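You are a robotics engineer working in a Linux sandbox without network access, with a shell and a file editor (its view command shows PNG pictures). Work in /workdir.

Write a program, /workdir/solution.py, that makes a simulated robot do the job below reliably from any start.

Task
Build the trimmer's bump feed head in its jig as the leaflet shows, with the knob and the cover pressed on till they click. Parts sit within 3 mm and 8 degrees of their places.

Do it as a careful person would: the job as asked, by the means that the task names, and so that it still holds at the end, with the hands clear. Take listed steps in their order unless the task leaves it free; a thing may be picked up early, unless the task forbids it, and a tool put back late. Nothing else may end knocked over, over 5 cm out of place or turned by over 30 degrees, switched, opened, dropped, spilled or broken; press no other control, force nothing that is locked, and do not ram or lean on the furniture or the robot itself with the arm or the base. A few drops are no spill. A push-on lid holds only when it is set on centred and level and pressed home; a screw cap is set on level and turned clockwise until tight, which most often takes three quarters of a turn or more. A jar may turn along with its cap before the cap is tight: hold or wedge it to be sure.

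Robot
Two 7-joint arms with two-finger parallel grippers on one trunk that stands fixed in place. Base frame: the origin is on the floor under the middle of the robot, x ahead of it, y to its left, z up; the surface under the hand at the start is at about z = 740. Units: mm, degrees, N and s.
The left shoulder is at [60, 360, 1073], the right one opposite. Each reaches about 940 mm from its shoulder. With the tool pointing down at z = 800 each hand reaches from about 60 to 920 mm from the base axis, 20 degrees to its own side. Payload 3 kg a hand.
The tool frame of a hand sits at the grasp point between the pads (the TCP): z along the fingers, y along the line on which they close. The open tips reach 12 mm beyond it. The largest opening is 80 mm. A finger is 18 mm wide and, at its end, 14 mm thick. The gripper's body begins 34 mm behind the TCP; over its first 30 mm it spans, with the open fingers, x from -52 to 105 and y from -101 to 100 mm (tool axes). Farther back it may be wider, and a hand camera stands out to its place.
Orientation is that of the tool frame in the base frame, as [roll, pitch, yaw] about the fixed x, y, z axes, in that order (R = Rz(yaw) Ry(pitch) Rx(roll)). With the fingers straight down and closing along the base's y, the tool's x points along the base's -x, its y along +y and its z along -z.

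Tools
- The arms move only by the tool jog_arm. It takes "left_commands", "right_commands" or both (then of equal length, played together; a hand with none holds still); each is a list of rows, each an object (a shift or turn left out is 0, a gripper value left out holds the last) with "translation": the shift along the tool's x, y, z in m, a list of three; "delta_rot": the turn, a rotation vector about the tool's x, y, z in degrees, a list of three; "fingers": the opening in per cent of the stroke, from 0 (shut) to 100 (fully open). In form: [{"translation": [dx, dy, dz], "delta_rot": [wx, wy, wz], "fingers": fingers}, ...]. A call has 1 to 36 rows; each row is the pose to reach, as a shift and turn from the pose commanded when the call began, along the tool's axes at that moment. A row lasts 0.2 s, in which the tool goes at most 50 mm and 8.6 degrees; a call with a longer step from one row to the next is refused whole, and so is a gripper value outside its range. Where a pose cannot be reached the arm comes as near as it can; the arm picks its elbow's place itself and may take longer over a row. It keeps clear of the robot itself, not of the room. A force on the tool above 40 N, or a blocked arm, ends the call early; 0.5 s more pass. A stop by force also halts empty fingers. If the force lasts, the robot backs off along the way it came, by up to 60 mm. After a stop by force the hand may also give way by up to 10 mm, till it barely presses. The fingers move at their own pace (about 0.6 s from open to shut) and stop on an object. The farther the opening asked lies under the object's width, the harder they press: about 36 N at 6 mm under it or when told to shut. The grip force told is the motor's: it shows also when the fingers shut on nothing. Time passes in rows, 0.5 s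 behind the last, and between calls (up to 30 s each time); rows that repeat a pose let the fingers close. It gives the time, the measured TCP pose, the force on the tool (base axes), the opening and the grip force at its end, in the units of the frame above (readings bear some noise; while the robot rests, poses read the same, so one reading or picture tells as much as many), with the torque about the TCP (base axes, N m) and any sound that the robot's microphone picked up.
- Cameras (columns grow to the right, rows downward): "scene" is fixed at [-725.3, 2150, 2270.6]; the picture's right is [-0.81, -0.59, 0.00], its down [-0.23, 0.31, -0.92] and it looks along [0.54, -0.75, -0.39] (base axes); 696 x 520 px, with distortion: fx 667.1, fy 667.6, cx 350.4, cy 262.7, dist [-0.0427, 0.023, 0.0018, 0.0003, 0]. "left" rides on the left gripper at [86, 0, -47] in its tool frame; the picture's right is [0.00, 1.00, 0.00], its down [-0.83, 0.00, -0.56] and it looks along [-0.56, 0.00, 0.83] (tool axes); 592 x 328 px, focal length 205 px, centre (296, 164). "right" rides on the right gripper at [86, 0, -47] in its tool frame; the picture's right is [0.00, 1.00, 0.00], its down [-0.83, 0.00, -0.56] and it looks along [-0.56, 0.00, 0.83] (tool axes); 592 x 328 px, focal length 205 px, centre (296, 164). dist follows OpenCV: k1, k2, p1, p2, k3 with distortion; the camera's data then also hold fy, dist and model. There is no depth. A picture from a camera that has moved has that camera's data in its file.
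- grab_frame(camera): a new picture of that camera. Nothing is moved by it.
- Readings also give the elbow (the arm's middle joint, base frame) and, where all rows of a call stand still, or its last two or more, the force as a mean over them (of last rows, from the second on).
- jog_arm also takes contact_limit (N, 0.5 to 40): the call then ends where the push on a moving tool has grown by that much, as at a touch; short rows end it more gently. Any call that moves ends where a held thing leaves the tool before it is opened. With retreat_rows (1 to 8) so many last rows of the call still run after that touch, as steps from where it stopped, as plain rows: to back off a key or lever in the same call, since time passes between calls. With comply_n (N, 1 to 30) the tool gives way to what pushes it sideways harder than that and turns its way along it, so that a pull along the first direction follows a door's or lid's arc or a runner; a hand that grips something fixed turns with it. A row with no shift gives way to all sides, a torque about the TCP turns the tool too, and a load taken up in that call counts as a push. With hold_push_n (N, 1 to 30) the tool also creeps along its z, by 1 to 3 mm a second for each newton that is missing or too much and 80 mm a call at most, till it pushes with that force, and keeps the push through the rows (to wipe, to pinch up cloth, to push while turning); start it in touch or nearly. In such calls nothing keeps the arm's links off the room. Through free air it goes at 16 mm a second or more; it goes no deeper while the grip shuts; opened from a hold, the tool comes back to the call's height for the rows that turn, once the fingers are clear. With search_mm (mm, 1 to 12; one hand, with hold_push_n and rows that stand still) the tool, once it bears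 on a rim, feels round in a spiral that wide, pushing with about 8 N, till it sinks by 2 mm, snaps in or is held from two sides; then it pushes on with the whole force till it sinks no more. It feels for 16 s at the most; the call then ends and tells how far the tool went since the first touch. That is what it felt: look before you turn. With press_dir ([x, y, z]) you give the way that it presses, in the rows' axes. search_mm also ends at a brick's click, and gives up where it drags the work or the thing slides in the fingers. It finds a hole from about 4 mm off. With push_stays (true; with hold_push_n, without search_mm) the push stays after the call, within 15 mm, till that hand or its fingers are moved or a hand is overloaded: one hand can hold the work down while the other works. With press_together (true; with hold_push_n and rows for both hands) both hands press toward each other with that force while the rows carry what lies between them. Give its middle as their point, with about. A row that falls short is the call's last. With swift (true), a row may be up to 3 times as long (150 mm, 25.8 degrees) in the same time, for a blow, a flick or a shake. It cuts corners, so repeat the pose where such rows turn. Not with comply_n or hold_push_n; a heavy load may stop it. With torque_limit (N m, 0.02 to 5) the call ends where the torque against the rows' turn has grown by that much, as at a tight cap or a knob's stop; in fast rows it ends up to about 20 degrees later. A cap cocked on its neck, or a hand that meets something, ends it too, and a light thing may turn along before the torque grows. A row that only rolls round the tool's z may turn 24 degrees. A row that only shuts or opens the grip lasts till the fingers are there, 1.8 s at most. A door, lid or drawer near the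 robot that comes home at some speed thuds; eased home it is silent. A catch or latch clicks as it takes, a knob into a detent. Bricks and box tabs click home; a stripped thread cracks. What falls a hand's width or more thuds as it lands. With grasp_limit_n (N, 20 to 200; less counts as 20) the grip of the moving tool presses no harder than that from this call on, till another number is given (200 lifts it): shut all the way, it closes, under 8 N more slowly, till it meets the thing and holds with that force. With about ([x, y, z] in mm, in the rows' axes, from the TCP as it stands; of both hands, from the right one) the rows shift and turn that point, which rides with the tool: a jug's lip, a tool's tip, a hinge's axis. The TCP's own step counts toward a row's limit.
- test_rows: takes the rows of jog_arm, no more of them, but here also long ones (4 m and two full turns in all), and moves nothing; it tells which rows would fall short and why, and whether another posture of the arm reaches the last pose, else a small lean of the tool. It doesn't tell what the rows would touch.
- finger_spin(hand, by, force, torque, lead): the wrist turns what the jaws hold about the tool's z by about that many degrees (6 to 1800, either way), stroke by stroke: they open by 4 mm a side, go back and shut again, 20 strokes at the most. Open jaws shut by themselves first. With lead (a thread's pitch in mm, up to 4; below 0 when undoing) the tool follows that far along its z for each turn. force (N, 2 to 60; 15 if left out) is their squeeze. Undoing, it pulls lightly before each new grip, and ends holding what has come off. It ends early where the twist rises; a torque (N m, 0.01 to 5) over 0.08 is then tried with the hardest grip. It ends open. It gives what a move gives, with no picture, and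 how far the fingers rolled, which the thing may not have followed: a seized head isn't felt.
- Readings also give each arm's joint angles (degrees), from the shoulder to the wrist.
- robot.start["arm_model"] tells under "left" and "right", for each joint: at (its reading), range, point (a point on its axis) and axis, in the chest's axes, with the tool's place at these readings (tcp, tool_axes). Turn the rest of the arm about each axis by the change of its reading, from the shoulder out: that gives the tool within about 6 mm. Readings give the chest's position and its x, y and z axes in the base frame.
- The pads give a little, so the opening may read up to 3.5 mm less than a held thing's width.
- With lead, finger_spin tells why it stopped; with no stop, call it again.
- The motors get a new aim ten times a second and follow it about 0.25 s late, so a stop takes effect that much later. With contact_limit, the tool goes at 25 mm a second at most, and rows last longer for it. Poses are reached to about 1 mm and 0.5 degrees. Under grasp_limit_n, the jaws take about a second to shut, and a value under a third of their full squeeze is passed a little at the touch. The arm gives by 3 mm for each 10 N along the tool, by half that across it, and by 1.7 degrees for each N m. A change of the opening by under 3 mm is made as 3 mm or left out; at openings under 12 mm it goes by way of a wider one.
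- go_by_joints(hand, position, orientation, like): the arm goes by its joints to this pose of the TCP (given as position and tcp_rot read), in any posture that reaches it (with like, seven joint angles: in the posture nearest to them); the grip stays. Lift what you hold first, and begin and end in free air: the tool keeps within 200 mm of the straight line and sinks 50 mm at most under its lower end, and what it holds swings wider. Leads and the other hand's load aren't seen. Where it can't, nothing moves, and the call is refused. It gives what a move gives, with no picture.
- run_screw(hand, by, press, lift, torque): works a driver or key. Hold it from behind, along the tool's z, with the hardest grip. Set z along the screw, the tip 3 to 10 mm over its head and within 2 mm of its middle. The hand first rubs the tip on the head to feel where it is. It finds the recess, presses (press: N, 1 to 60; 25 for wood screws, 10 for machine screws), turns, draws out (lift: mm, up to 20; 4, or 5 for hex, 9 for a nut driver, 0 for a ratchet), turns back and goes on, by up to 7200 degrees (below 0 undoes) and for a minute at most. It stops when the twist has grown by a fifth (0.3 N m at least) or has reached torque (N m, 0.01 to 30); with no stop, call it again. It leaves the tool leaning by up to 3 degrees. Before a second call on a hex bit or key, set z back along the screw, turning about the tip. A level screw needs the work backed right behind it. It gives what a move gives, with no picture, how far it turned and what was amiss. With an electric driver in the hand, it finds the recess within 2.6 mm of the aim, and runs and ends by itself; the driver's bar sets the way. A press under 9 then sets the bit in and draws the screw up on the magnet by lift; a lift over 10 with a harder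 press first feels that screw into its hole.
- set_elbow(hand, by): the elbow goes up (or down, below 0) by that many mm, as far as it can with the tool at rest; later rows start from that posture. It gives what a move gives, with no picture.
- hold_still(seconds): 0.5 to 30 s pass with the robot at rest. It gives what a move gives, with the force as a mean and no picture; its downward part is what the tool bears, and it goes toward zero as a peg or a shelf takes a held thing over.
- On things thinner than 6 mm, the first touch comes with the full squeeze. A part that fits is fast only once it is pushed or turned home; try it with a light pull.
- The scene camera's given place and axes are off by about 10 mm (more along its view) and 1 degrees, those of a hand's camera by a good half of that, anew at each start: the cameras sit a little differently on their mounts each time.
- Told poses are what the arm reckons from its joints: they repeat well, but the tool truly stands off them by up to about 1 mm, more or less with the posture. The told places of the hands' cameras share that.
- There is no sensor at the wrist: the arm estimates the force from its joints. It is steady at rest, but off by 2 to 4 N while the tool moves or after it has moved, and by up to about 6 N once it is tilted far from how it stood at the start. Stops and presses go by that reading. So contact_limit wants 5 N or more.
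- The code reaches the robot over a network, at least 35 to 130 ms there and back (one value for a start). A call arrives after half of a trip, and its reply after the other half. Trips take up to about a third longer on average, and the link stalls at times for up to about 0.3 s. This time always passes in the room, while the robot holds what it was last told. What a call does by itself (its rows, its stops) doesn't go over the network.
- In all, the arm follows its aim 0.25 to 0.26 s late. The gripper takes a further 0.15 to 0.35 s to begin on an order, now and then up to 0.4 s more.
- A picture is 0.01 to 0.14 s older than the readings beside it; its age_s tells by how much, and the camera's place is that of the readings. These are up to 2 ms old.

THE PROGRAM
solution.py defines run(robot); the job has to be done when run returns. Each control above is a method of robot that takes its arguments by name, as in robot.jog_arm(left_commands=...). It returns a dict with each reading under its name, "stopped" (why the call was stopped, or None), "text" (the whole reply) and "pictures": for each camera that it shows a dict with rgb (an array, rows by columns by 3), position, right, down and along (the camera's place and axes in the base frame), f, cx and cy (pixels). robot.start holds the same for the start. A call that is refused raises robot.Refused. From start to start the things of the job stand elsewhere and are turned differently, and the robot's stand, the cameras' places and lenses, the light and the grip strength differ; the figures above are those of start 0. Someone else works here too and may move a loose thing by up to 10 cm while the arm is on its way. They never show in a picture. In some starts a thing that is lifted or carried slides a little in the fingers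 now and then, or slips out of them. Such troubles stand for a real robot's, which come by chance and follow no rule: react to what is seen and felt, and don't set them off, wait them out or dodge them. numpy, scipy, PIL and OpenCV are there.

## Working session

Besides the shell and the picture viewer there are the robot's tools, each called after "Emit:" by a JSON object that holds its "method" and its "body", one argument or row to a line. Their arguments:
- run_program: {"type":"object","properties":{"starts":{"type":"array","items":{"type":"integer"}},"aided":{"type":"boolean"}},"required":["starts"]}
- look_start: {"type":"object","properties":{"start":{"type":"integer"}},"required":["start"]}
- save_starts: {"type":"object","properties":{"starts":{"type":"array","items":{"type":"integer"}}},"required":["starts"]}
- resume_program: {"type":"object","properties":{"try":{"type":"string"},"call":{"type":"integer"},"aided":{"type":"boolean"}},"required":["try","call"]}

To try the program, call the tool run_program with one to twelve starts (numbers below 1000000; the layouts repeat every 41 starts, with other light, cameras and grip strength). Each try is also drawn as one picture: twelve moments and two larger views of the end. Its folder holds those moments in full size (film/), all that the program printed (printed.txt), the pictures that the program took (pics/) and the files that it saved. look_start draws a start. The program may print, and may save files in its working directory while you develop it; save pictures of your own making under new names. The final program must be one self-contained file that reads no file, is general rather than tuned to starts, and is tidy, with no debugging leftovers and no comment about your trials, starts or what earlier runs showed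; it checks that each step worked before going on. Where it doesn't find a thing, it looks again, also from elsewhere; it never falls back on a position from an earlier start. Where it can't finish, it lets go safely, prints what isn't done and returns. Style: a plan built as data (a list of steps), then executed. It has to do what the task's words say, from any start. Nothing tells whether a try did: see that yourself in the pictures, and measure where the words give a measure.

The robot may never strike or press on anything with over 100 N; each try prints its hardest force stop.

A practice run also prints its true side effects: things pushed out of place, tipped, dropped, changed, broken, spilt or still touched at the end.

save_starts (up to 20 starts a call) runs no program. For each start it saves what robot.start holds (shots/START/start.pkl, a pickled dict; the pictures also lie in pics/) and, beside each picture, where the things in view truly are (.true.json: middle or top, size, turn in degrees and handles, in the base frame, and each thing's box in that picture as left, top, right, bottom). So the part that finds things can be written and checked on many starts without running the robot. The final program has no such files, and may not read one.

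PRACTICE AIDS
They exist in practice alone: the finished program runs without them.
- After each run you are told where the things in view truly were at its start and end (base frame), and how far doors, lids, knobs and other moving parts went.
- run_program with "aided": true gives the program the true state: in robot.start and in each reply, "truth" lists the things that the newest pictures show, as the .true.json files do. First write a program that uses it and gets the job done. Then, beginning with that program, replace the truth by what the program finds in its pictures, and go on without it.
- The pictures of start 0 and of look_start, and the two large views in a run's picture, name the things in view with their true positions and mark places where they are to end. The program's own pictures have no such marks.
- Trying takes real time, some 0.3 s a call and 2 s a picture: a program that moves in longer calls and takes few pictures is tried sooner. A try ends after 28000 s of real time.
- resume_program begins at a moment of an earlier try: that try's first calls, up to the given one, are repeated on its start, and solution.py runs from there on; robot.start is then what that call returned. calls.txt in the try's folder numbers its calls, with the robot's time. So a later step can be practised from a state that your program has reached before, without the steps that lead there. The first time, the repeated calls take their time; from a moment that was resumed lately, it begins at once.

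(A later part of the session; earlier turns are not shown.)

Emit:
{"method": "run_program", "body": {
  "starts": [0,26,1,2,4,5,6,7,8,9,10,11],
  "aided": true
}}

```text
start 0: the program ran to its end; ended at 961 s after 537 calls; force stops 0; side effects: none; picture: runs/021_start0/film.png
truly, at the start (base frame, mm): arbor bolt middle [630.0, -133.0, 770.0], turned -96.0 degrees; line eyelet middle [747.0, -113.0, 763.0], turned 8.0 degrees; line eyelet middle [583.0, 160.0, 749.0], turned -136.0 degrees; bump spring middle [606.0, 242.0, 752.0], turned -147.0 degrees; wound line spool middle [576.0, 13.0, 758.0], turned 118.0 degrees; bump knob middle [632.0, -232.0, 767.0], turned -151.0 degrees; trimmer head cover middle [745.0, -200.0, 769.0], turned -90.0 degrees; trimmer head housing middle [695.0, -20.0, 776.0], turned -90.0 degrees; trimmer head kit board middle [715.0, -20.0, 758.0], turned -90.0 degrees; orange t-shirt middle [684.0, -422.0, 777.0], its own corners (two of the hem, then the upper outer ends) [[613.0, -421.0, 741.0], [683.0, -408.0, 742.0], [736.0, -511.0, 741.0], [635.0, -347.0, 742.0]], the middle of its top edge [773.0, -433.0, 745.0], 18% lying open
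truly, at the end (base frame, mm): line eyelet middle [693.0, 24.0, 789.0], turned 90.0 degrees; line eyelet middle [694.0, -63.0, 789.0], turned -90.0 degrees; wound line spool middle [693.0, -19.0, 792.0], turned 117.0 degrees; bump knob middle [693.0, -19.0, 809.0], turned -111.0 degrees; trimmer head cover middle [495.0, -22.0, 753.0], turned -90.0 degrees; orange t-shirt middle [684.0, -422.0, 777.0], its own corners (two of the hem, then the upper outer ends) [[613.0, -421.0, 741.0], [683.0, -408.0, 742.0], [736.0, -511.0, 741.0], [635.0, -347.0, 742.0]], the middle of its top edge [773.0, -433.0, 745.0], 18% lying open
To press the cover on, it tries again: the housing is not where it was.
To press the cover on, it tries again: the right arm did not get where it was sent: stopped (right hand): the held thing left the tool; the commanded pose is now the measured one.
To press the cover on, it tries again: the cover is not in the fingers.
To press the cover on, it tries again: the housing is not where it was.
To press the cover on, it tries again: the housing is not where it was.
To press the cover on, it tries again: the housing is not where it was.
To press the cover on, it tries again: the housing is not where it was.
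To press the cover on, it tries again: the right arm did not get where it was sent: stopped (right hand): the held thing left the tool; the commanded pose is now the measured one.
To press the cover on, it tries again: the housing is not where it was.
Stopped: it did not work in any attempt. Not done: press the cover on.

start 26: the program ran to its end; ended at 469 s after 266 calls; force stops 0; side effects: head housing was pushed out of place; head knob is still touched; picture: runs/021_start26/film.png
truly, at the start (base frame, mm): arbor bolt middle [626.0, 106.0, 770.0], turned -63.0 degrees; line eyelet middle [752.0, -48.0, 763.0], turned 88.0 degrees; line eyelet middle [576.0, 113.0, 749.0], turned -146.0 degrees; bump spring middle [752.0, 162.0, 767.0], turned 101.0 degrees; wound line spool middle [568.0, 207.0, 758.0], turned 33.0 degrees; bump knob middle [573.0, -67.0, 753.0], turned 13.0 degrees; trimmer head cover middle [745.0, -150.0, 769.0], turned -90.0 degrees; orange t-shirt middle [684.0, -372.0, 777.0], its own corners (two of the hem, then the upper outer ends) [[613.0, -371.0, 741.0], [683.0, -358.0, 742.0], [736.0, -461.0, 741.0], [635.0, -298.0, 742.0]], the middle of its top edge [773.0, -383.0, 745.0], 18% lying open; trimmer head housing middle [695.0, 30.0, 776.0], turned -90.0 degrees; trimmer head kit board middle [715.0, 30.0, 758.0], turned -90.0 degrees
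truly, at the end (base frame, mm): line eyelet middle [597.0, -301.0, 1074.0], turned -60.0 degrees; line eyelet middle [641.0, -377.0, 1073.0], turned -60.0 degrees; wound line spool middle [618.0, -340.0, 1077.0], turned -57.0 degrees; bump knob middle [618.0, -340.0, 1094.0], turned 43.0 degrees; trimmer head cover middle [619.0, -339.0, 1083.0], turned -60.0 degrees; trimmer head housing middle [618.0, -339.0, 1060.0], turned -60.0 degrees; orange t-shirt middle [684.0, -372.0, 777.0], its own corners (two of the hem, then the upper outer ends) [[613.0, -371.0, 741.0], [683.0, -358.0, 742.0], [736.0, -461.0, 741.0], [635.0, -298.0, 742.0]], the middle of its top edge [773.0, -383.0, 745.0], 18% lying open

start 1: the program ran to its end; ended at 828 s after 458 calls; force stops 0; side effects: none; picture: runs/021_start1/film.png
truly, at the start (base frame, mm): arbor bolt middle [647.0, 53.0, 746.0], turned 178.0 degrees; line eyelet middle [773.0, -74.0, 763.0], turned -125.0 degrees; line eyelet middle [765.0, 137.0, 763.0], turned 90.0 degrees; bump spring middle [628.0, -30.0, 753.0], turned 173.0 degrees; wound line spool middle [813.0, 286.0, 768.0], turned -111.0 degrees; bump knob middle [689.0, -108.0, 767.0], turned 78.0 degrees; trimmer head cover middle [795.0, -150.0, 769.0], turned -90.0 degrees; orange t-shirt middle [734.0, -372.0, 777.0], its own corners (two of the hem, then the upper outer ends) [[663.0, -371.0, 741.0], [733.0, -358.0, 742.0], [786.0, -461.0, 741.0], [685.0, -298.0, 742.0]], the middle of its top edge [823.0, -383.0, 745.0], 18% lying open; trimmer head housing middle [745.0, 30.0, 776.0], turned -90.0 degrees
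truly, at the end (base frame, mm): line eyelet middle [746.0, 74.0, 789.0], turned -91.0 degrees; line eyelet middle [743.0, -14.0, 789.0], turned -91.0 degrees; wound line spool middle [744.0, 29.0, 792.0], turned -51.0 degrees; bump knob middle [744.0, 29.0, 809.0], turned 97.0 degrees; trimmer head cover middle [744.0, 30.0, 799.0], turned -92.0 degrees; orange t-shirt middle [734.0, -372.0, 777.0], its own corners (two of the hem, then the upper outer ends) [[663.0, -371.0, 741.0], [733.0, -358.0, 742.0], [786.0, -461.0, 741.0], [685.0, -298.0, 742.0]], the middle of its top edge [823.0, -383.0, 745.0], 18% lying open
To put the bolt into its socket, it tries again: the left arm did not get where it was sent: stopped (left hand): the held thing left the tool; the commanded pose is now the measured one.
To put the bolt into its socket, it tries again: the left hand met something.

start 2: the program ran to its end; ended at 491 s after 290 calls; force stops 0; side effects: none; picture: runs/021_start2/film.png
truly, at the start (base frame, mm): arbor bolt middle [802.0, -120.0, 770.0], turned -169.0 degrees; line eyelet middle [655.0, -38.0, 749.0], turned -80.0 degrees; line eyelet middle [738.0, 155.0, 763.0], turned 71.0 degrees; bump spring middle [894.0, 126.0, 752.0], turned 94.0 degrees; wound line spool middle [634.0, 151.0, 766.0], turned 6.0 degrees; bump knob middle [643.0, -167.0, 761.0], turned -40.0 degrees; trimmer head cover middle [795.0, -200.0, 769.0], turned -90.0 degrees; orange t-shirt middle [734.0, -422.0, 777.0], its own corners (two of the hem, then the upper outer ends) [[662.0, -421.0, 741.0], [733.0, -408.0, 742.0], [786.0, -511.0, 741.0], [685.0, -348.0, 742.0]], the middle of its top edge [823.0, -433.0, 745.0], 18% lying open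; trimmer head housing middle [745.0, -20.0, 776.0], turned -90.0 degrees; trimmer head kit board middle [765.0, -20.0, 758.0], turned -90.0 degrees
truly, at the end (base frame, mm): line eyelet middle [744.0, -65.0, 789.0], turned -91.0 degrees; bump spring middle [745.0, -21.0, 783.0], turned -20.0 degrees; wound line spool middle [745.0, -21.0, 792.0], turned 107.0 degrees; bump knob middle [745.0, -21.0, 809.0], turned 21.0 degrees; trimmer head cover middle [744.0, -21.0, 799.0], turned -91.0 degrees; orange t-shirt middle [734.0, -422.0, 777.0], its own corners (two of the hem, then the upper outer ends) [[662.0, -421.0, 741.0], [733.0, -408.0, 742.0], [786.0, -511.0, 741.0], [685.0, -348.0, 742.0]], the middle of its top edge [823.0, -433.0, 745.0], 18% lying open

start 4: the program ran to its end; ended at 575 s after 346 calls; force stops 0; side effects: none; picture: runs/021_start4/film.png
truly, at the start (base frame, mm): arbor bolt middle [789.0, 15.0, 756.0], turned 79.0 degrees; line eyelet middle [665.0, -172.0, 763.0], turned -69.0 degrees; line eyelet middle [540.0, -157.0, 763.0], turned -162.0 degrees; bump spring middle [718.0, 109.0, 767.0], turned -8.0 degrees; wound line spool middle [600.0, -210.0, 772.0], turned 90.0 degrees; bump knob middle [758.0, -238.0, 761.0], turned -51.0 degrees; trimmer head cover middle [573.0, 219.0, 756.0], turned -84.0 degrees; bump feed head leaflet middle [362.0, -29.0, 873.0], turned 97.0 degrees; trimmer head housing middle [655.0, -30.0, 776.0], turned 90.0 degrees; trimmer head kit board middle [635.0, -30.0, 758.0], turned 90.0 degrees; orange t-shirt middle [666.0, 372.0, 777.0], its own corners (two of the hem, then the upper outer ends) [[737.0, 371.0, 741.0], [667.0, 358.0, 742.0], [614.0, 461.0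, 741.0], [715.0, 297.0, 742.0]], the middle of its top edge [577.0, 383.0, 745.0], 18% lying open
truly, at the end (base frame, mm): line eyelet middle [656.0, 14.0, 789.0], turned 89.0 degrees; line eyelet middle [655.0, -74.0, 789.0], turned 89.0 degrees; wound line spool middle [656.0, -29.0, 792.0], turned 176.0 degrees; bump knob middle [656.0, -29.0, 809.0], turned -45.0 degrees; trimmer head cover middle [655.0, -30.0, 799.0], turned 89.0 degrees; orange t-shirt middle [666.0, 372.0, 777.0], its own corners (two of the hem, then the upper outer ends) [[737.0, 371.0, 741.0], [667.0, 358.0, 742.0], [614.0, 461.0, 741.0], [715.0, 297.0, 742.0]], the middle of its top edge [577.0, 383.0, 745.0], 18% lying open
To put the spool in, it tries again: the right hand met something.

start 5: the program ran to its end; ended at 551 s after 320 calls; force stops 0; side effects: none; picture: runs/021_start5/film.png
truly, at the start (base frame, mm): arbor bolt middle [691.0, -203.0, 770.0], turned -38.0 degrees; line eyelet middle [542.0, -158.0, 744.0], turned 150.0 degrees; line eyelet middle [576.0, 137.0, 763.0], turned 46.0 degrees; bump spring middle [804.0, 64.0, 752.0], turned -99.0 degrees; wound line spool middle [746.0, 186.0, 768.0], turned 7.0 degrees; bump knob middle [526.0, 15.0, 753.0], turned 84.0 degrees; trimmer head cover middle [715.0, -325.0, 755.0], turned -89.0 degrees; trimmer head housing middle [645.0, -70.0, 776.0], turned -90.0 degrees; trimmer head kit board middle [665.0, -70.0, 758.0], turned -90.0 degrees; orange t-shirt middle [634.0, -472.0, 777.0], its own corners (two of the hem, then the upper outer ends) [[562.0, -471.0, 741.0], [633.0, -458.0, 742.0], [686.0, -561.0, 741.0], [585.0, -398.0, 742.0]], the middle of its top edge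 [723.0, -483.0, 745.0], 18% lying open
truly, at the end (base frame, mm): line eyelet middle [644.0, -27.0, 789.0], turned -90.0 degrees; line eyelet middle [644.0, -115.0, 789.0], turned -90.0 degrees; wound line spool middle [644.0, -70.0, 792.0], turned 27.0 degrees; bump knob middle [644.0, -70.0, 809.0], turned 65.0 degrees; trimmer head cover middle [644.0, -71.0, 799.0], turned -90.0 degrees; orange t-shirt middle [634.0, -472.0, 777.0], its own corners (two of the hem, then the upper outer ends) [[562.0, -471.0, 741.0], [633.0, -458.0, 742.0], [686.0, -561.0, 741.0], [585.0, -398.0, 742.0]], the middle of its top edge [723.0, -483.0, 745.0], 18% lying open; trimmer head housing middle [644.0, -71.0, 776.0], turned -90.0 degrees; trimmer head kit board middle [664.0, -72.0, 758.0], turned -90.0 degrees

start 6: the program ran to its end; ended at 484 s after 283 calls; force stops 0; side effects: none; picture: runs/021_start6/film.png
truly, at the start (base frame, mm): arbor bolt middle [563.0, 64.0, 756.0], turned 149.0 degrees; line eyelet middle [656.0, -1.0, 763.0], turned -165.0 degrees; line eyelet middle [596.0, 43.0, 749.0], turned 158.0 degrees; bump spring middle [569.0, -164.0, 753.0], turned 135.0 degrees; wound line spool middle [750.0, 110.0, 772.0], turned -90.0 degrees; bump knob middle [665.0, -175.0, 767.0], turned -90.0 degrees; trimmer head cover middle [745.0, -250.0, 769.0], turned -90.0 degrees; trimmer head housing middle [695.0, -70.0, 776.0], turned -90.0 degrees; trimmer head kit board middle [715.0, -70.0, 758.0], turned -90.0 degrees; orange t-shirt middle [684.0, -472.0, 777.0], its own corners (two of the hem, then the upper outer ends) [[613.0, -471.0, 741.0], [683.0, -458.0, 742.0], [736.0, -561.0, 741.0], [635.0, -397.0,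 742.0]], the middle of its top edge [773.0, -483.0, 745.0], 18% lying open
truly, at the end (base frame, mm): line eyelet middle [695.0, -114.0, 789.0], turned 90.0 degrees; line eyelet middle [695.0, -26.0, 789.0], turned 90.0 degrees; bump spring middle [696.0, -70.0, 783.0], turned 54.0 degrees; wound line spool middle [696.0, -70.0, 792.0], turned -111.0 degrees; bump knob middle [696.0, -70.0, 809.0], turned 110.0 degrees; trimmer head cover middle [695.0, -70.0, 799.0], turned 90.0 degrees; orange t-shirt middle [684.0, -472.0, 777.0], its own corners (two of the hem, then the upper outer ends) [[613.0, -471.0, 741.0], [683.0, -458.0, 742.0], [736.0, -561.0, 741.0], [635.0, -397.0, 742.0]], the middle of its top edge [773.0, -483.0, 745.0], 18% lying open; trimmer head housing middle [695.0, -70.0, 776.0], turned -90.0 degrees

start 7: the program ran to its end; ended at 433 s after 258 calls; force stops 0; side effects: none; picture: runs/021_start7/film.png
truly, at the start (base frame, mm): arbor bolt middle [780.0, -170.0, 770.0], turned -132.0 degrees; line eyelet middle [861.0, -127.0, 763.0], turned -121.0 degrees; line eyelet middle [623.0, -169.0, 749.0], turned -112.0 degrees; bump spring middle [618.0, -124.0, 753.0], turned -156.0 degrees; wound line spool middle [841.0, 187.0, 768.0], turned -5.0 degrees; bump knob middle [833.0, -298.0, 767.0], turned -85.0 degrees; trimmer head cover middle [720.0, -268.0, 763.0], turned 6.0 degrees; orange t-shirt middle [734.0, -472.0, 777.0], its own corners (two of the hem, then the upper outer ends) [[663.0, -471.0, 741.0], [733.0, -458.0, 742.0], [786.0, -561.0, 741.0], [685.0, -397.0, 742.0]], the middle of its top edge [823.0, -483.0, 745.0], 18% lying open; trimmer head housing middle [745.0, -70.0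, 776.0], turned -90.0 degrees
truly, at the end (base frame, mm): line eyelet middle [744.0, -26.0, 789.0], turned -89.0 degrees; line eyelet middle [746.0, -114.0, 789.0], turned 91.0 degrees; bump spring middle [746.0, -70.0, 783.0], turned -154.0 degrees; wound line spool middle [746.0, -70.0, 792.0], turned -24.0 degrees; bump knob middle [746.0, -70.0, 809.0], turned -82.0 degrees; trimmer head cover middle [745.0, -70.0, 799.0], turned 91.0 degrees; orange t-shirt middle [734.0, -472.0, 777.0], its own corners (two of the hem, then the upper outer ends) [[663.0, -471.0, 741.0], [733.0, -458.0, 742.0], [786.0, -561.0, 741.0], [685.0, -397.0, 742.0]], the middle of its top edge [823.0, -483.0, 745.0], 18% lying open; trimmer head housing middle [745.0, -70.0, 776.0], turned -89.0 degrees

start 8: the program ran to its end; ended at 572 s after 327 calls; force stops 0; side effects: none; picture: runs/021_start8/film.png
truly, at the start (base frame, mm): arbor bolt middle [582.0, -159.0, 760.0], turned -134.0 degrees; line eyelet middle [552.0, 30.0, 749.0], turned -88.0 degrees; line eyelet middle [571.0, -52.0, 763.0], turned -132.0 degrees; bump spring middle [512.0, 140.0, 753.0], turned -35.0 degrees; wound line spool middle [690.0, 183.0, 769.0], turned -43.0 degrees; bump knob middle [753.0, -132.0, 767.0], turned -84.0 degrees; trimmer head cover middle [573.0, -247.0, 760.0], turned 94.0 degrees; orange t-shirt middle [634.0, -472.0, 777.0], its own corners (two of the hem, then the upper outer ends) [[563.0, -471.0, 741.0], [633.0, -458.0, 742.0], [686.0, -561.0, 741.0], [585.0, -397.0, 742.0]], the middle of its top edge [723.0, -483.0, 745.0], 18% lying open; trimmer head housing middle [645.0, -70.0, 776.0], turned -90.0 degrees; trimmer head kit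 board middle [665.0, -70.0, 758.0], turned -90.0 degrees
truly, at the end (base frame, mm): line eyelet middle [649.0, -74.0, 789.0], turned -92.0 degrees; line eyelet middle [647.0, -162.0, 789.0], turned -92.0 degrees; bump spring middle [648.0, -118.0, 783.0], turned -39.0 degrees; wound line spool middle [648.0, -117.0, 792.0], turned -72.0 degrees; bump knob middle [648.0, -117.0, 809.0], turned 51.0 degrees; trimmer head cover middle [648.0, -118.0, 799.0], turned 88.0 degrees; orange t-shirt middle [634.0, -472.0, 777.0], its own corners (two of the hem, then the upper outer ends) [[563.0, -471.0, 741.0], [633.0, -458.0, 742.0], [686.0, -561.0, 741.0], [585.0, -397.0, 742.0]], the middle of its top edge [723.0, -483.0, 745.0], 18% lying open; trimmer head housing middle [648.0, -118.0, 776.0], turned -92.0 degrees; trimmer head kit board middle [663.0, -69.0, 758.0], turned -90.0 degrees

start 9: the program ran to its end; ended at 461 s after 271 calls; force stops 0; side effects: none; picture: runs/021_start9/film.png
truly, at the start (base frame, mm): arbor bolt middle [687.0, -183.0, 770.0], turned 176.0 degrees; line eyelet middle [801.0, 66.0, 749.0], turned 90.0 degrees; line eyelet middle [674.0, 10.0, 763.0], turned 47.0 degrees; bump spring middle [746.0, -237.0, 767.0], turned -13.0 degrees; wound line spool middle [534.0, 168.0, 766.0], turned 112.0 degrees; bump knob middle [546.0, 13.0, 762.0], turned 179.0 degrees; trimmer head cover middle [627.0, -301.0, 760.0], turned -39.0 degrees; trimmer head housing middle [645.0, -70.0, 776.0], turned -90.0 degrees; orange t-shirt middle [634.0, -472.0, 777.0], its own corners (two of the hem, then the upper outer ends) [[562.0, -471.0, 741.0], [633.0, -458.0, 742.0], [686.0, -561.0, 741.0], [585.0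, -398.0, 742.0]], the middle of its top edge [723.0, -483.0, 745.0], 18% lying open; trimmer head kit board middle [665.0, -70.0, 758.0], turned -90.0 degrees
truly, at the end (base frame, mm): line eyelet middle [644.0, -115.0, 789.0], turned 90.0 degrees; line eyelet middle [644.0, -28.0, 789.0], turned -90.0 degrees; wound line spool middle [644.0, -72.0, 792.0], turned -27.0 degrees; bump knob middle [644.0, -72.0, 809.0], turned -100.0 degrees; trimmer head cover middle [644.0, -71.0, 799.0], turned 89.0 degrees; orange t-shirt middle [634.0, -472.0, 777.0], its own corners (two of the hem, then the upper outer ends) [[562.0, -471.0, 741.0], [633.0, -458.0, 742.0], [686.0, -561.0, 741.0], [585.0, -398.0, 742.0]], the middle of its top edge [723.0, -483.0, 745.0], 18% lying open; trimmer head housing middle [644.0, -71.0, 776.0], turned -90.0 degrees; trimmer head kit board middle [663.0, -71.0, 758.0], turned -90.0 degrees

start 10: the program ran to its end; ended at 876 s after 497 calls; force stops 0; side effects: none; picture: runs/021_start10/film.png
truly, at the start (base frame, mm): arbor bolt middle [644.0, -204.0, 746.0], turned -177.0 degrees; line eyelet middle [753.0, 51.0, 763.0], turned -109.0 degrees; line eyelet middle [643.0, 43.0, 744.0], turned -146.0 degrees; bump spring middle [838.0, -271.0, 767.0], turned -2.0 degrees; wound line spool middle [803.0, 160.0, 772.0], turned -127.0 degrees; bump knob middle [633.0, -24.0, 753.0], turned -80.0 degrees; trimmer head cover middle [756.0, -321.0, 754.0], turned 90.0 degrees; trimmer head housing middle [745.0, -70.0, 776.0], turned -90.0 degrees; orange t-shirt middle [734.0, -472.0, 777.0], its own corners (two of the hem, then the upper outer ends) [[662.0, -471.0, 741.0], [733.0, -458.0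, 742.0], [786.0, -561.0, 741.0], [685.0, -398.0, 742.0]], the middle of its top edge [823.0, -483.0, 745.0], 18% lying open; trimmer head kit board middle [765.0, -70.0, 758.0], turned -90.0 degrees
truly, at the end (base frame, mm): line eyelet middle [744.0, -26.0, 789.0], turned 90.0 degrees; line eyelet middle [744.0, -114.0, 789.0], turned 89.0 degrees; wound line spool middle [744.0, -70.0, 792.0], turned -47.0 degrees; bump knob middle [744.0, -70.0, 809.0], turned 58.0 degrees; trimmer head cover middle [744.0, -70.0, 799.0], turned 90.0 degrees; orange t-shirt middle [734.0, -472.0, 777.0], its own corners (two of the hem, then the upper outer ends) [[662.0, -471.0, 741.0], [733.0, -458.0, 742.0], [786.0, -561.0, 741.0], [685.0, -398.0, 742.0]], the middle of its top edge [823.0, -483.0, 745.0], 18% lying open; trimmer head housing middle [744.0, -70.0, 776.0], turned -90.0 degrees
To put an eyelet into the left slot, it tries again: the left hand met something.
To put an eyelet into the left slot, it tries again: the left hand met something.
To put the spool in, it tries again: the left arm did not get where it was sent: stopped (left hand): the held thing left the tool; the commanded pose is now the measured one.

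start 11: the program ran to its end; ended at 103 s after 76 calls; force stops 0; side effects: none; picture: runs/021_start11/film.png
truly, at the start (base frame, mm): arbor bolt middle [641.0, -178.0, 770.0], turned -62.0 degrees; line eyelet middle [841.0, 92.0, 744.0], turned -92.0 degrees; line eyelet middle [691.0, 88.0, 763.0], turned 167.0 degrees; bump spring middle [653.0, 213.0, 752.0], turned -9.0 degrees; wound line spool middle [750.0, 110.0, 772.0], turned -90.0 degrees; bump knob middle [596.0, 36.0, 761.0], turned -27.0 degrees; trimmer head cover middle [775.0, -188.0, 763.0], turned -74.0 degrees; trimmer head housing middle [695.0, -70.0, 776.0], turned -90.0 degrees; trimmer head kit board middle [715.0, -70.0, 758.0], turned -90.0 degrees; orange t-shirt middle [684.0, -472.0, 777.0], its own corners (two of the hem, then the upper outer ends) [[612.0, -471.0, 741.0], [683.0, -458.0, 742.0], [736.0, -561.0, 741.0], [635.0, -398.0, 742.0]], the middle of its top edge [773.0, -483.0, 745.0], 18% lying open
truly, at the end (base frame, mm): arbor bolt middle [641.0, -178.0, 770.0], turned -62.0 degrees; line eyelet middle [841.0, 92.0, 744.0], turned -92.0 degrees; line eyelet middle [691.0, 88.0, 763.0], turned 167.0 degrees; bump spring middle [653.0, 213.0, 752.0], turned -9.0 degrees; wound line spool middle [750.0, 110.0, 772.0], turned -90.0 degrees; bump knob middle [596.0, 36.0, 761.0], turned -27.0 degrees; trimmer head cover middle [775.0, -188.0, 763.0], turned -74.0 degrees; orange t-shirt middle [684.0, -472.0, 777.0], its own corners (two of the hem, then the upper outer ends) [[612.0, -471.0, 741.0], [683.0, -458.0, 742.0], [736.0, -561.0, 741.0], [635.0, -398.0, 742.0]], the middle of its top edge [773.0, -483.0, 745.0], 18% lying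 open; trimmer head housing middle [695.0, -70.0, 776.0], turned -90.0 degrees
Stopped: the left camera can't make out the housing. Not done: put the bolt into its socket; put an eyelet into the left slot; put an eyelet into the right slot; put the spring over the boss; put the spool in; press the knob on; press the cover on.
```

```bash
cd /workdir && wc -l src/* && python3 dev/rep.py 021 | cut -c1-400 | head -80
```

```text
  170 src/a_geometry.py
  251 src/b_motion.py
  185 src/c_vision.py
   37 src/d_models.py
   92 src/e_metal.py
  111 src/f_finding.py
  189 src/g_parts.py
  280 src/h_bench.py
  176 src/i_grips.py
  325 src/j_job.py
 1816 total
0 (0) | bol:r . | eye:r . | eye:l . | spr:lS(9.3) spr:l 4 F 3 | spo:l 20 F . | kno:r . c | cov:r <the housing is not where it was.> cov:r STOP:the held thing left the tool <the right arm did not get where it was sent: stopped (right hand): the> <the cover is not in the fingers.> cov:r <the housing is not where it was.> cov:r <the housing is not where it was.> cov:r <the housing is not where it was
1 (1) | bol:lS(8.1) bol:l THUD STOP:the held thing left the tool <the left arm did not get where it was sent: stopped (left hand): the h> bol:lS(14.4) bol:lS(7.8) STOP:the held thing left the tool <the left hand met something.> bol:lS(7.9) bol:l 4 F . | eye:r . | eye:l 18 18 18 18 17 AGAIN 18 18 18 18 . | spr:r . | spo:l . | kno:r . c | cov:r . c [458 t828] end
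2 (2) | bol:r 3 F . | eye:r . | eye:l . | spr:lS(12.5) spr:l 10 F . | spo:l . | kno:r . c | cov:r 2 c [290 t491] end
4 (4) | bol:l 20 F . | eye:rS(6.6) eye:r . P1.8 | eye:r . P1.7 | spr:l . | spo:r STOP:the held thing left the tool <the right hand met something.> spo:r . P1.9 | kno:r . c P2.3 | cov:l 5 c P1.5 [346 t575] end
5 (5) | bol:r . | eye:rS(13.4) eye:r . | eye:l . | spr:lS(12.1) spr:l . | spo:l . | kno:l . c | cov:rS(6.1) cov:r 9 F 2 c [320 t551] end
6 (6) | bol:l . | eye:lS(6.9) eye:l . | eye:l . | spr:r . | spo:l . | kno:r . c | cov:r 3 c [283 t484] end
7 (7) | bol:r . | eye:r . | eye:r . | spr:r . | spo:l . | kno:r . c | cov:r 3 c [258 t433] end
8 (8) | bol:rS(14.6) bol:rS(7.5) bol:r . P-1.5 | eye:lS(11.0) eye:l 18 . | eye:r . | spr:l . | spo:l 3 F 2 | kno:r . c | cov:r 2 c [327 t572] end
9 (9) | bol:r 4 F . | eye:l . | eye:l . | spr:r . | spo:l . | kno:l . c | cov:r 2 c [271 t461] end
10 (10) | bol:rS(8.9) bol:r . | eye:lS(12.2) eye:l STOP:the held thing left the tool <the left hand met something.> eye:l STOP:the held thing left the tool <the left hand met something.> eye:l 18 18 18 18 2 | eye:l 22 3 | spr:r . | spo:l STOP:the held thing left the tool <the left arm did not get where it was sent: stopped (left hand): the h> spo:l 19 F . | kno:l . c P2.0 | cov:rS cov:r . c [497 t
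11 (11) <the left camera can't make out the housing. Not done: put the bolt int> [76 t103] end
26 (26) | bol:l . | eye:r . | eye:l . | spr:l . | spo:l . | kno:r . c | cov:r 2 c P1.9 [266 t469] end
```

```bash
cd /workdir && cat src/j_job.py
```

```text
from i_grips import *  # DEV


# ---------------------------------------------------------------- the job

FEEL = "feel round for the way in"
ALONG_SLOT = tuple(shift(x) for x in (1.2, -1.2, 2.4, -2.4))
ROUND_RIM = tuple(turn("z", yaw) for yaw in (1.3, -1.3, 2.6, -2.6))


@dataclass
class Step:
    """Fitting one part."""

    words: str
    kind: Kind
    seat: np.ndarray  # the part's place in the housing's frame
    entry: float  # how far over its seat it may first meet something,
    inside: float  # and how far over it it is surely on its way home
    aids: tuple = (FEEL,)  # what is tried in turn while it does not go in: feeling round, or a shift or turn
    click: bool = False
    onto_last: bool = False  # whether it is centred on the part before it
    spread: float = 0  # the fingers' opening as they press on it


PLAN = [
    Step("put the bolt into its socket", KINDS["bolt"], shift(z=31), 26, 8),
    Step("put an eyelet into the left slot", KINDS["eyelet"], shift(0, 44.2, 49), 19, 12, ALONG_SLOT),
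    Step("put an eyelet into the right slot", KINDS["eyelet"], shift(0, -44.2, 49), 19, 12, ALONG_SLOT),
    Step("put the spring over the boss", KINDS["spring"], shift(z=43), 17, 6),
    Step("put the spool in", KINDS["spool"], shift(z=51.5), 26, 6),
    Step("press the knob on", KINDS["knob"], shift(z=68.7), 16, 5, click=True, onto_last=True),
    Step("press the cover on", KINDS["cover"], shift(z=57.6), 24, 8, (FEEL, *ROUND_RIM), click=True, spread=44),
]
ATTEMPTS = 9
TOUCH, PRESS = 8, 32  # N
GIVE = 0.35  # how far the arm gives for each N
HOME = 2.2  # how far off its height a part counts as seated


class Lost(Exception):
    """The job can't go on."""


class Builder:
    """Works through the steps with one part in one hand at a time."""

    def __init__(self, robot):
        self.rig = Rig(robot)
        self.bench = Bench(self.rig)
        self.side = self.item = self.move = self.hold = None  # the hand at work, and what it holds and how

    def log(self, *words):  # DEV
        print(f"[{self.rig.count} t{self.rig.state['t']:.0f}]", *words)  # DEV

    def true(self, kind, pose):  # DEV
        c = [t for t in self.rig.state.get('truth') or [] if kind in t['name']]  # DEV
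        t = min(c, key=lambda t: np.linalg.norm(t['centre'] - pose[:3, 3])) if c else None  # DEV
        return t and f"TRUE-est {(t['centre'] - pose[:3, 3]).round(1)} yaw {t['yaw']} tilt {t['tilt']} (est yaw {heading(pose):.1f} tilt {tilt(pose):.1f})"  # DEV

    def tool(self):
        return self.rig.tool(self.side)

    def go(self, tool, like, load=()):
        """Takes the hand to a pose near that of a known posture."""
        joints = self.rig.arms[self.side].like(like, tool)
        if joints is None:
            raise NoWay(f"the {self.side} arm does not reach")
        self.rig.travel(self.side, joints, self.bench.things(), load)

    def slide(self, target, step=25.0):
        if not self.rig.jog(self.side, target, step):
            raise Trouble(f"the {self.side} hand met something")

    def rise(self, by):
        self.slide(shift(z=by) @ self.tool(), 12)

    def bear_down(self, target, force=TOUCH):
        """Goes gently down till it bears on something, a little past the target at most; tells how far over it."""
        self.rig.jog(self.side, shift(z=-3 - GIVE * force) @ target, 2.5, contact_limit=force)
        return self.tool()[2, 3] - target[2, 3]

    def holding(self):
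        least, most = self.move.grip.widths
        return 0.75 * least - 1 < self.rig.gap(self.side) < most + 2

    def check_hold(self):
        if not self.holding():
            self.log('gap', self.rig.gap(self.side))  # DEV
            raise Moved(f"the {self.item.kind.name} is not in the fingers")

    def find(self, kind):
        """A part of this kind, seen from close by. Where none is, the table is looked over again, ever more widely."""
        bench = self.bench
        for wide in (False, True, True, None):
            tried = []
            while items := [item for item in bench.items if item not in tried and (
                    item.kind is kind or kind.skin and item.kind.skin and not (item.side and item.sure()))]:
                item = max(items, key=lambda item: (item.kind is kind, item.stood, item.quality))
                found = self.inspect(item, item.side or SIDES[int(item.pose[1, 3] < bench.kit[1, 3] / 2)])
                if found and found.kind is kind:
                    return found
                if item.sure() and not found:
                    break
                tried.append(found)
            if wide is not None:
                self.log('survey', wide)  # DEV
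                bench.survey(wide)
        raise Lost(f"no {kind.name} is to be found")

    def inspect(self, item, side):
        try:
            return self.bench.inspect(item, side)
        except NoWay:
            return self.bench.inspect(item, SIDES[side == "left"])

    def prepare(self, step):
        """Finds the part for the step and chooses how to take it, with the arm whose camera has seen it."""
        item = self.find(step.kind)
        move = choose_move(self.bench, item, step.seat, sorted(SIDES, key=lambda side: side != item.side))
        if move.side and move.side != item.side:
            item = self.bench.inspect(item, move.side)
            if not item or item.kind is not step.kind:
                raise Moved(f"the {step.kind.name} is no longer where it was")
            move = choose_move(self.bench, item, step.seat, [move.side])
        if not move.side:
            raise Trouble(f"no grip is found for the {step.kind.name}")
        self.side, self.item, self.move = move.side, item, move
        self.log('prepared', item.kind.name, move.side, 'fit' if move.fitting else 'stage', round(move.cost, 1), 'tool', Rotation.from_matrix(move.grip.tool[:3, :3]).as_euler('xyz', degrees=True).round(), self.true(item.kind.name, item.pose))  # DEV

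    def grasp(self, tool):
        """Goes in gently along the fingers to the tool pose, and shuts them on the part."""
        for force in (TOUCH, TOUCH + 2):
            self.rig.jog(self.side, tool, 2.5, contact_limit=force)
            if (inv(tool) @ self.tool())[2, 3] > -2:
                break
        else:
            raise Trouble(f"the fingers met something on their way to the {self.item.kind.name}")
        self.rig.fingers(self.side, 0, grasp_limit_n=self.item.kind.squeeze)
        self.log('gripped', self.rig.gap(self.side), 'off', (inv(tool) @ self.tool())[:3, 3].round(1), self.true(self.item.kind.name, tool @ self.move.grip.hold))  # DEV
        self.check_hold()
        self.hold = shift(*(inv(self.tool()) @ tool)[:3, 3] * [1, 0, 1]) @ self.move.grip.hold

    def take(self):
        item, grip = self.item, self.move.grip
        self.bench.make_room(self.side)
        self.rig.fingers(self.side, grip.opening)
        self.go(grip.tool @ shift(z=-HOVER), self.move.joints[0])
        self.bench.tag = 'confirm ' + item.kind.name  # DEV
        tool = shift(*self.bench.confirm(item, self.bench.snap(self.side))) @ grip.tool
        self.slide(tool @ shift(z=-28))
        self.grasp(tool)
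        self.bench.items.remove(item)
        self.rise(42)
        self.check_hold()

    def carry(self, goal, like, height):
        """Brings the part over its goal, with its foot at this height."""
        above = shift(z=height - lowest(self.item.kind, goal)) @ goal @ inv(self.hold)
        self.go(above, like, placed(self.item.kind.model, self.hold))
        self.check_hold()

    def let_go(self):
        self.rig.fingers(self.side, self.move.grip.opening)
        self.hold = None
        self.slide(self.tool() @ shift(z=-HOVER), 10)

    def put_down(self, goal, like):
        """Sets the part down at a free place."""
        grip, kind = self.move.grip, self.item.kind
        self.carry(goal, like, lowest(kind, goal) + 40)
        tool = goal @ inv(self.hold)
        self.slide(shift(z=14) @ tool)
        if self.bear_down(tool, 6) > 2.5:
            self.bear_down(tool)
        self.log('put down', round((self.tool() - tool)[2, 3], 1), self.true(kind.name, goal))  # DEV
        self.item = Item(kind, goal @ inv(grip.slant) @ grip.rest, 1, self.side, stood=True)
        self.bench.items.append(self.item)
        self.let_go()
        self.log('let go', self.true(kind.name, self.item.pose))  # DEV

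    def aim(self, step):
        """Measures the housing, and a large part in the fingers, afresh; gives the part's goal."""
        bench, kind, housing = self.bench, step.kind, self.bench.housing[self.side]
        bench.tag = 'aim ' + kind.name  # DEV
        view, seat = bench.snap(self.side), inv(housing) @ self.move.goal
        LOG[-1].update(hold=self.hold, housing=housing, goal=seat)  # DEV
        self.check_hold()
        if kind.paint:
            quality, hold = measure_held(view, kind, self.hold, self.rig.gap(self.side))
            self.log('in hand', (hold - self.hold)[:3, 3].round(1), Rotation.from_matrix((hold @ inv(self.hold))[:3, :3]).as_rotvec(degrees=True).round(1), round(quality, 2), self.true(kind.name, self.tool() @ hold))  # DEV
            if quality < 0.2:
                raise Trouble(f"the {kind.name} does not sit right in the fingers")
            self.hold = hold
        held = placed(kind.model, view.tool @ self.hold)
        others = held + bench.assembly(self.side)
        housing = fit([view], HOUSING, housing, FLAT, (5, 3, 2, 1.5), others)
        self.log('housing', (housing - bench.housing[self.side])[:3, 3].round(1), round(heading(housing @ inv(bench.housing[self.side])), 1), round(score([view], HOUSING, housing, others), 2), self.true('housing', housing @ shift(z=35.9)))  # DEV
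        if score([view], HOUSING, housing, others) < 0.2:
            raise Trouble("the housing is not where it was")
        bench.housing[self.side], self.move.goal = housing, housing @ seat
        if not step.onto_last:
            return housing @ seat
        last, place = bench.fitted[-1]
        others = held + placed(HOUSING, housing)
        _, found = scan([view], last.model, [housing @ place], grid(span(4, 1), span(4, 1), [0]), others, 1.0)[0]
        found = fit([view], last.model, found, (0, 1), (2, 1.5), others)
        return shift(*(found - housing @ place)[:2, 3]) @ housing @ seat

    def guide_in(self, step, goal):
        """Lowers the part towards its seat, with the step's aids where it sticks; tells how far over it it ends."""
        def sink(pose):
            over = self.bear_down(pose @ inv(self.hold))
            self.log('   sunk', round(over, 1), 'off', (inv(pose) @ self.tool() @ self.hold)[:2, 3].round(1), self.true(step.kind.name, self.tool() @ self.hold))  # DEV
            self.check_hold()
            return over

        self.slide(shift(z=step.entry + 9) @ goal @ inv(self.hold), 12)
        over = sink(goal)
        for aid in step.aids:
            if aid is FEEL and over > (step.inside if step.click else HOME):
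                self.rig.call("jog_arm", **{self.side + "_commands": [{}] * 3}, hold_push_n=10, search_mm=4,
                              press_dir=(-self.tool()[2, :3]).tolist())
                self.log('   felt', str(self.rig.state['stopped'])[:100])  # DEV
                over = sink(shift(*(self.tool() @ self.hold - goal)[:2, 3]) @ goal)
            elif aid is not FEEL and over > step.inside:
                self.rise(4)
                self.slide(shift(z=over + 3) @ goal @ aid @ inv(self.hold))
                over = sink(goal @ aid)
        return over

    def press(self, step, goal, force):
        """Presses on the part with the fingertips, and tells how far over its seat it then is."""
        tool = goal @ inv(self.move.grip.hold)
        edge = tool[:3, :3] @ [9 * np.clip(-12 * tool[2, 0], -1, 1), 0, 12]
        tool[:3, 3] = [*goal[:2, 3], highest(step.kind, goal)] - edge
        self.rig.fingers(self.side, step.spread)
        self.slide(shift(z=16) @ tool)
        over = self.bear_down(tool, force)
        if over > HOME:
            over = self.bear_down(tool, max(force, 2 * TOUCH))
        self.log('pressed', round(over, 1), self.true(step.kind.name, goal))  # DEV
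        self.rise(HOVER)
        return over

    def fit_in(self, step):
        """Brings the part into its seat, lets go and feels that it is home; takes it again where it is not."""
        for _ in range(3):
            self.carry(self.move.goal, self.move.joints[1], TABLE + self.bench.top() + 20)
            goal, clicks = self.aim(step), self.rig.clicks
            over = self.guide_in(step, goal)
            if step.click and over < step.inside and self.rig.clicks == clicks:
                over = self.bear_down(shift(z=-over) @ self.tool(), PRESS)
                self.log('pushed', round(over, 1), self.rig.clicks - clicks, self.true(step.kind.name, goal))  # DEV
            if self.rig.clicks > clicks or over < (HOME if step.click else step.inside):
                self.let_go()
                over = self.press(step, goal, PRESS if step.click and self.rig.clicks == clicks else TOUCH)
                if step.click and self.rig.clicks > clicks or abs(over) < HOME and not step.click:
                    self.bench.fitted.append((step.kind, inv(self.bench.housing[self.side]) @ goal))
                    return
                if over < -2 * HOME:
                    raise Moved(f"the {step.kind.name} is not in its seat")
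                tool = shift(z=over) @ goal @ inv(self.move.grip.hold)
                self.rig.fingers(self.side, self.move.grip.opening)
                self.slide(tool @ shift(z=-28))
                self.grasp(tool)
            self.log('again', round(over, 1))  # DEV
            self.rise(step.entry + 12 - over)
        raise Trouble(f"the {step.kind.name} does not go in")

    def recover(self):
        """Gets the hand out into free air, and a part that it holds down on a free place; tells if one got lost."""
        lost = self.hold is not None and not self.holding()
        if lost:
            self.hold = None
        if self.hold is not None:
            self.rig.jog(self.side, shift(z=max(TABLE + 130 - self.tool()[2, 3], 0)) @ self.tool(), 10)
            grip = replace(self.move.grip, tool=self.tool(), hold=self.hold)
            move = best_move(self.bench, self.side, self.item, [grip], None)
            if not move.side:
                raise Trouble(f"there is no place to put the {self.item.kind.name} down")
            self.put_down(move.goal, move.joints[1])
        elif self.side:
            self.rig.fingers(self.side, max(self.move.grip.opening, self.rig.gap(self.side)))
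            if self.tool()[2, 3] < TABLE + 60 + self.bench.top():
                self.rig.jog(self.side, self.tool() @ shift(z=-HOVER), 10)
        return lost

    def do(self, step):
        failed = False
        for _ in range(ATTEMPTS):
            try:
                if failed and (self.recover() or isinstance(failed, Moved)):
                    self.bench.survey()
                failed = False
                self.prepare(step)
                self.take()
                if self.move.fitting:
                    return self.fit_in(step)
                self.put_down(self.move.goal, self.move.joints[1])
            except Trouble as trouble:
                print(f"To {step.words}, it tries again: {trouble}.")
                failed = trouble
        raise Lost("it did not work in any attempt")


def run(robot):
    builder, steps = Builder(robot), list(PLAN)
    try:
        builder.bench.explore()
        while steps:
            builder.log('=====', steps[0].words)  # DEV
            builder.do(steps[0])
            steps.pop(0)
    except (Trouble, Lost) as trouble:
        print(f"Stopped: {trouble}. Not done: {'; '.join(step.words for step in steps)}.")
    except Exception: import traceback, sys; print(traceback.format_exc()); sys.stdout.write(traceback.format_exc()[-600:])  # DEV
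    import pickle; pickle.dump(LOG, open('data.pkl', 'wb'))  # DEV
    with contextlib.suppress(Trouble):
        if steps:
            builder.recover()
    for side in SIDES:
        with contextlib.suppress(Trouble):
            builder.bench.park(side)
    builder.log('end')  # DEV
```

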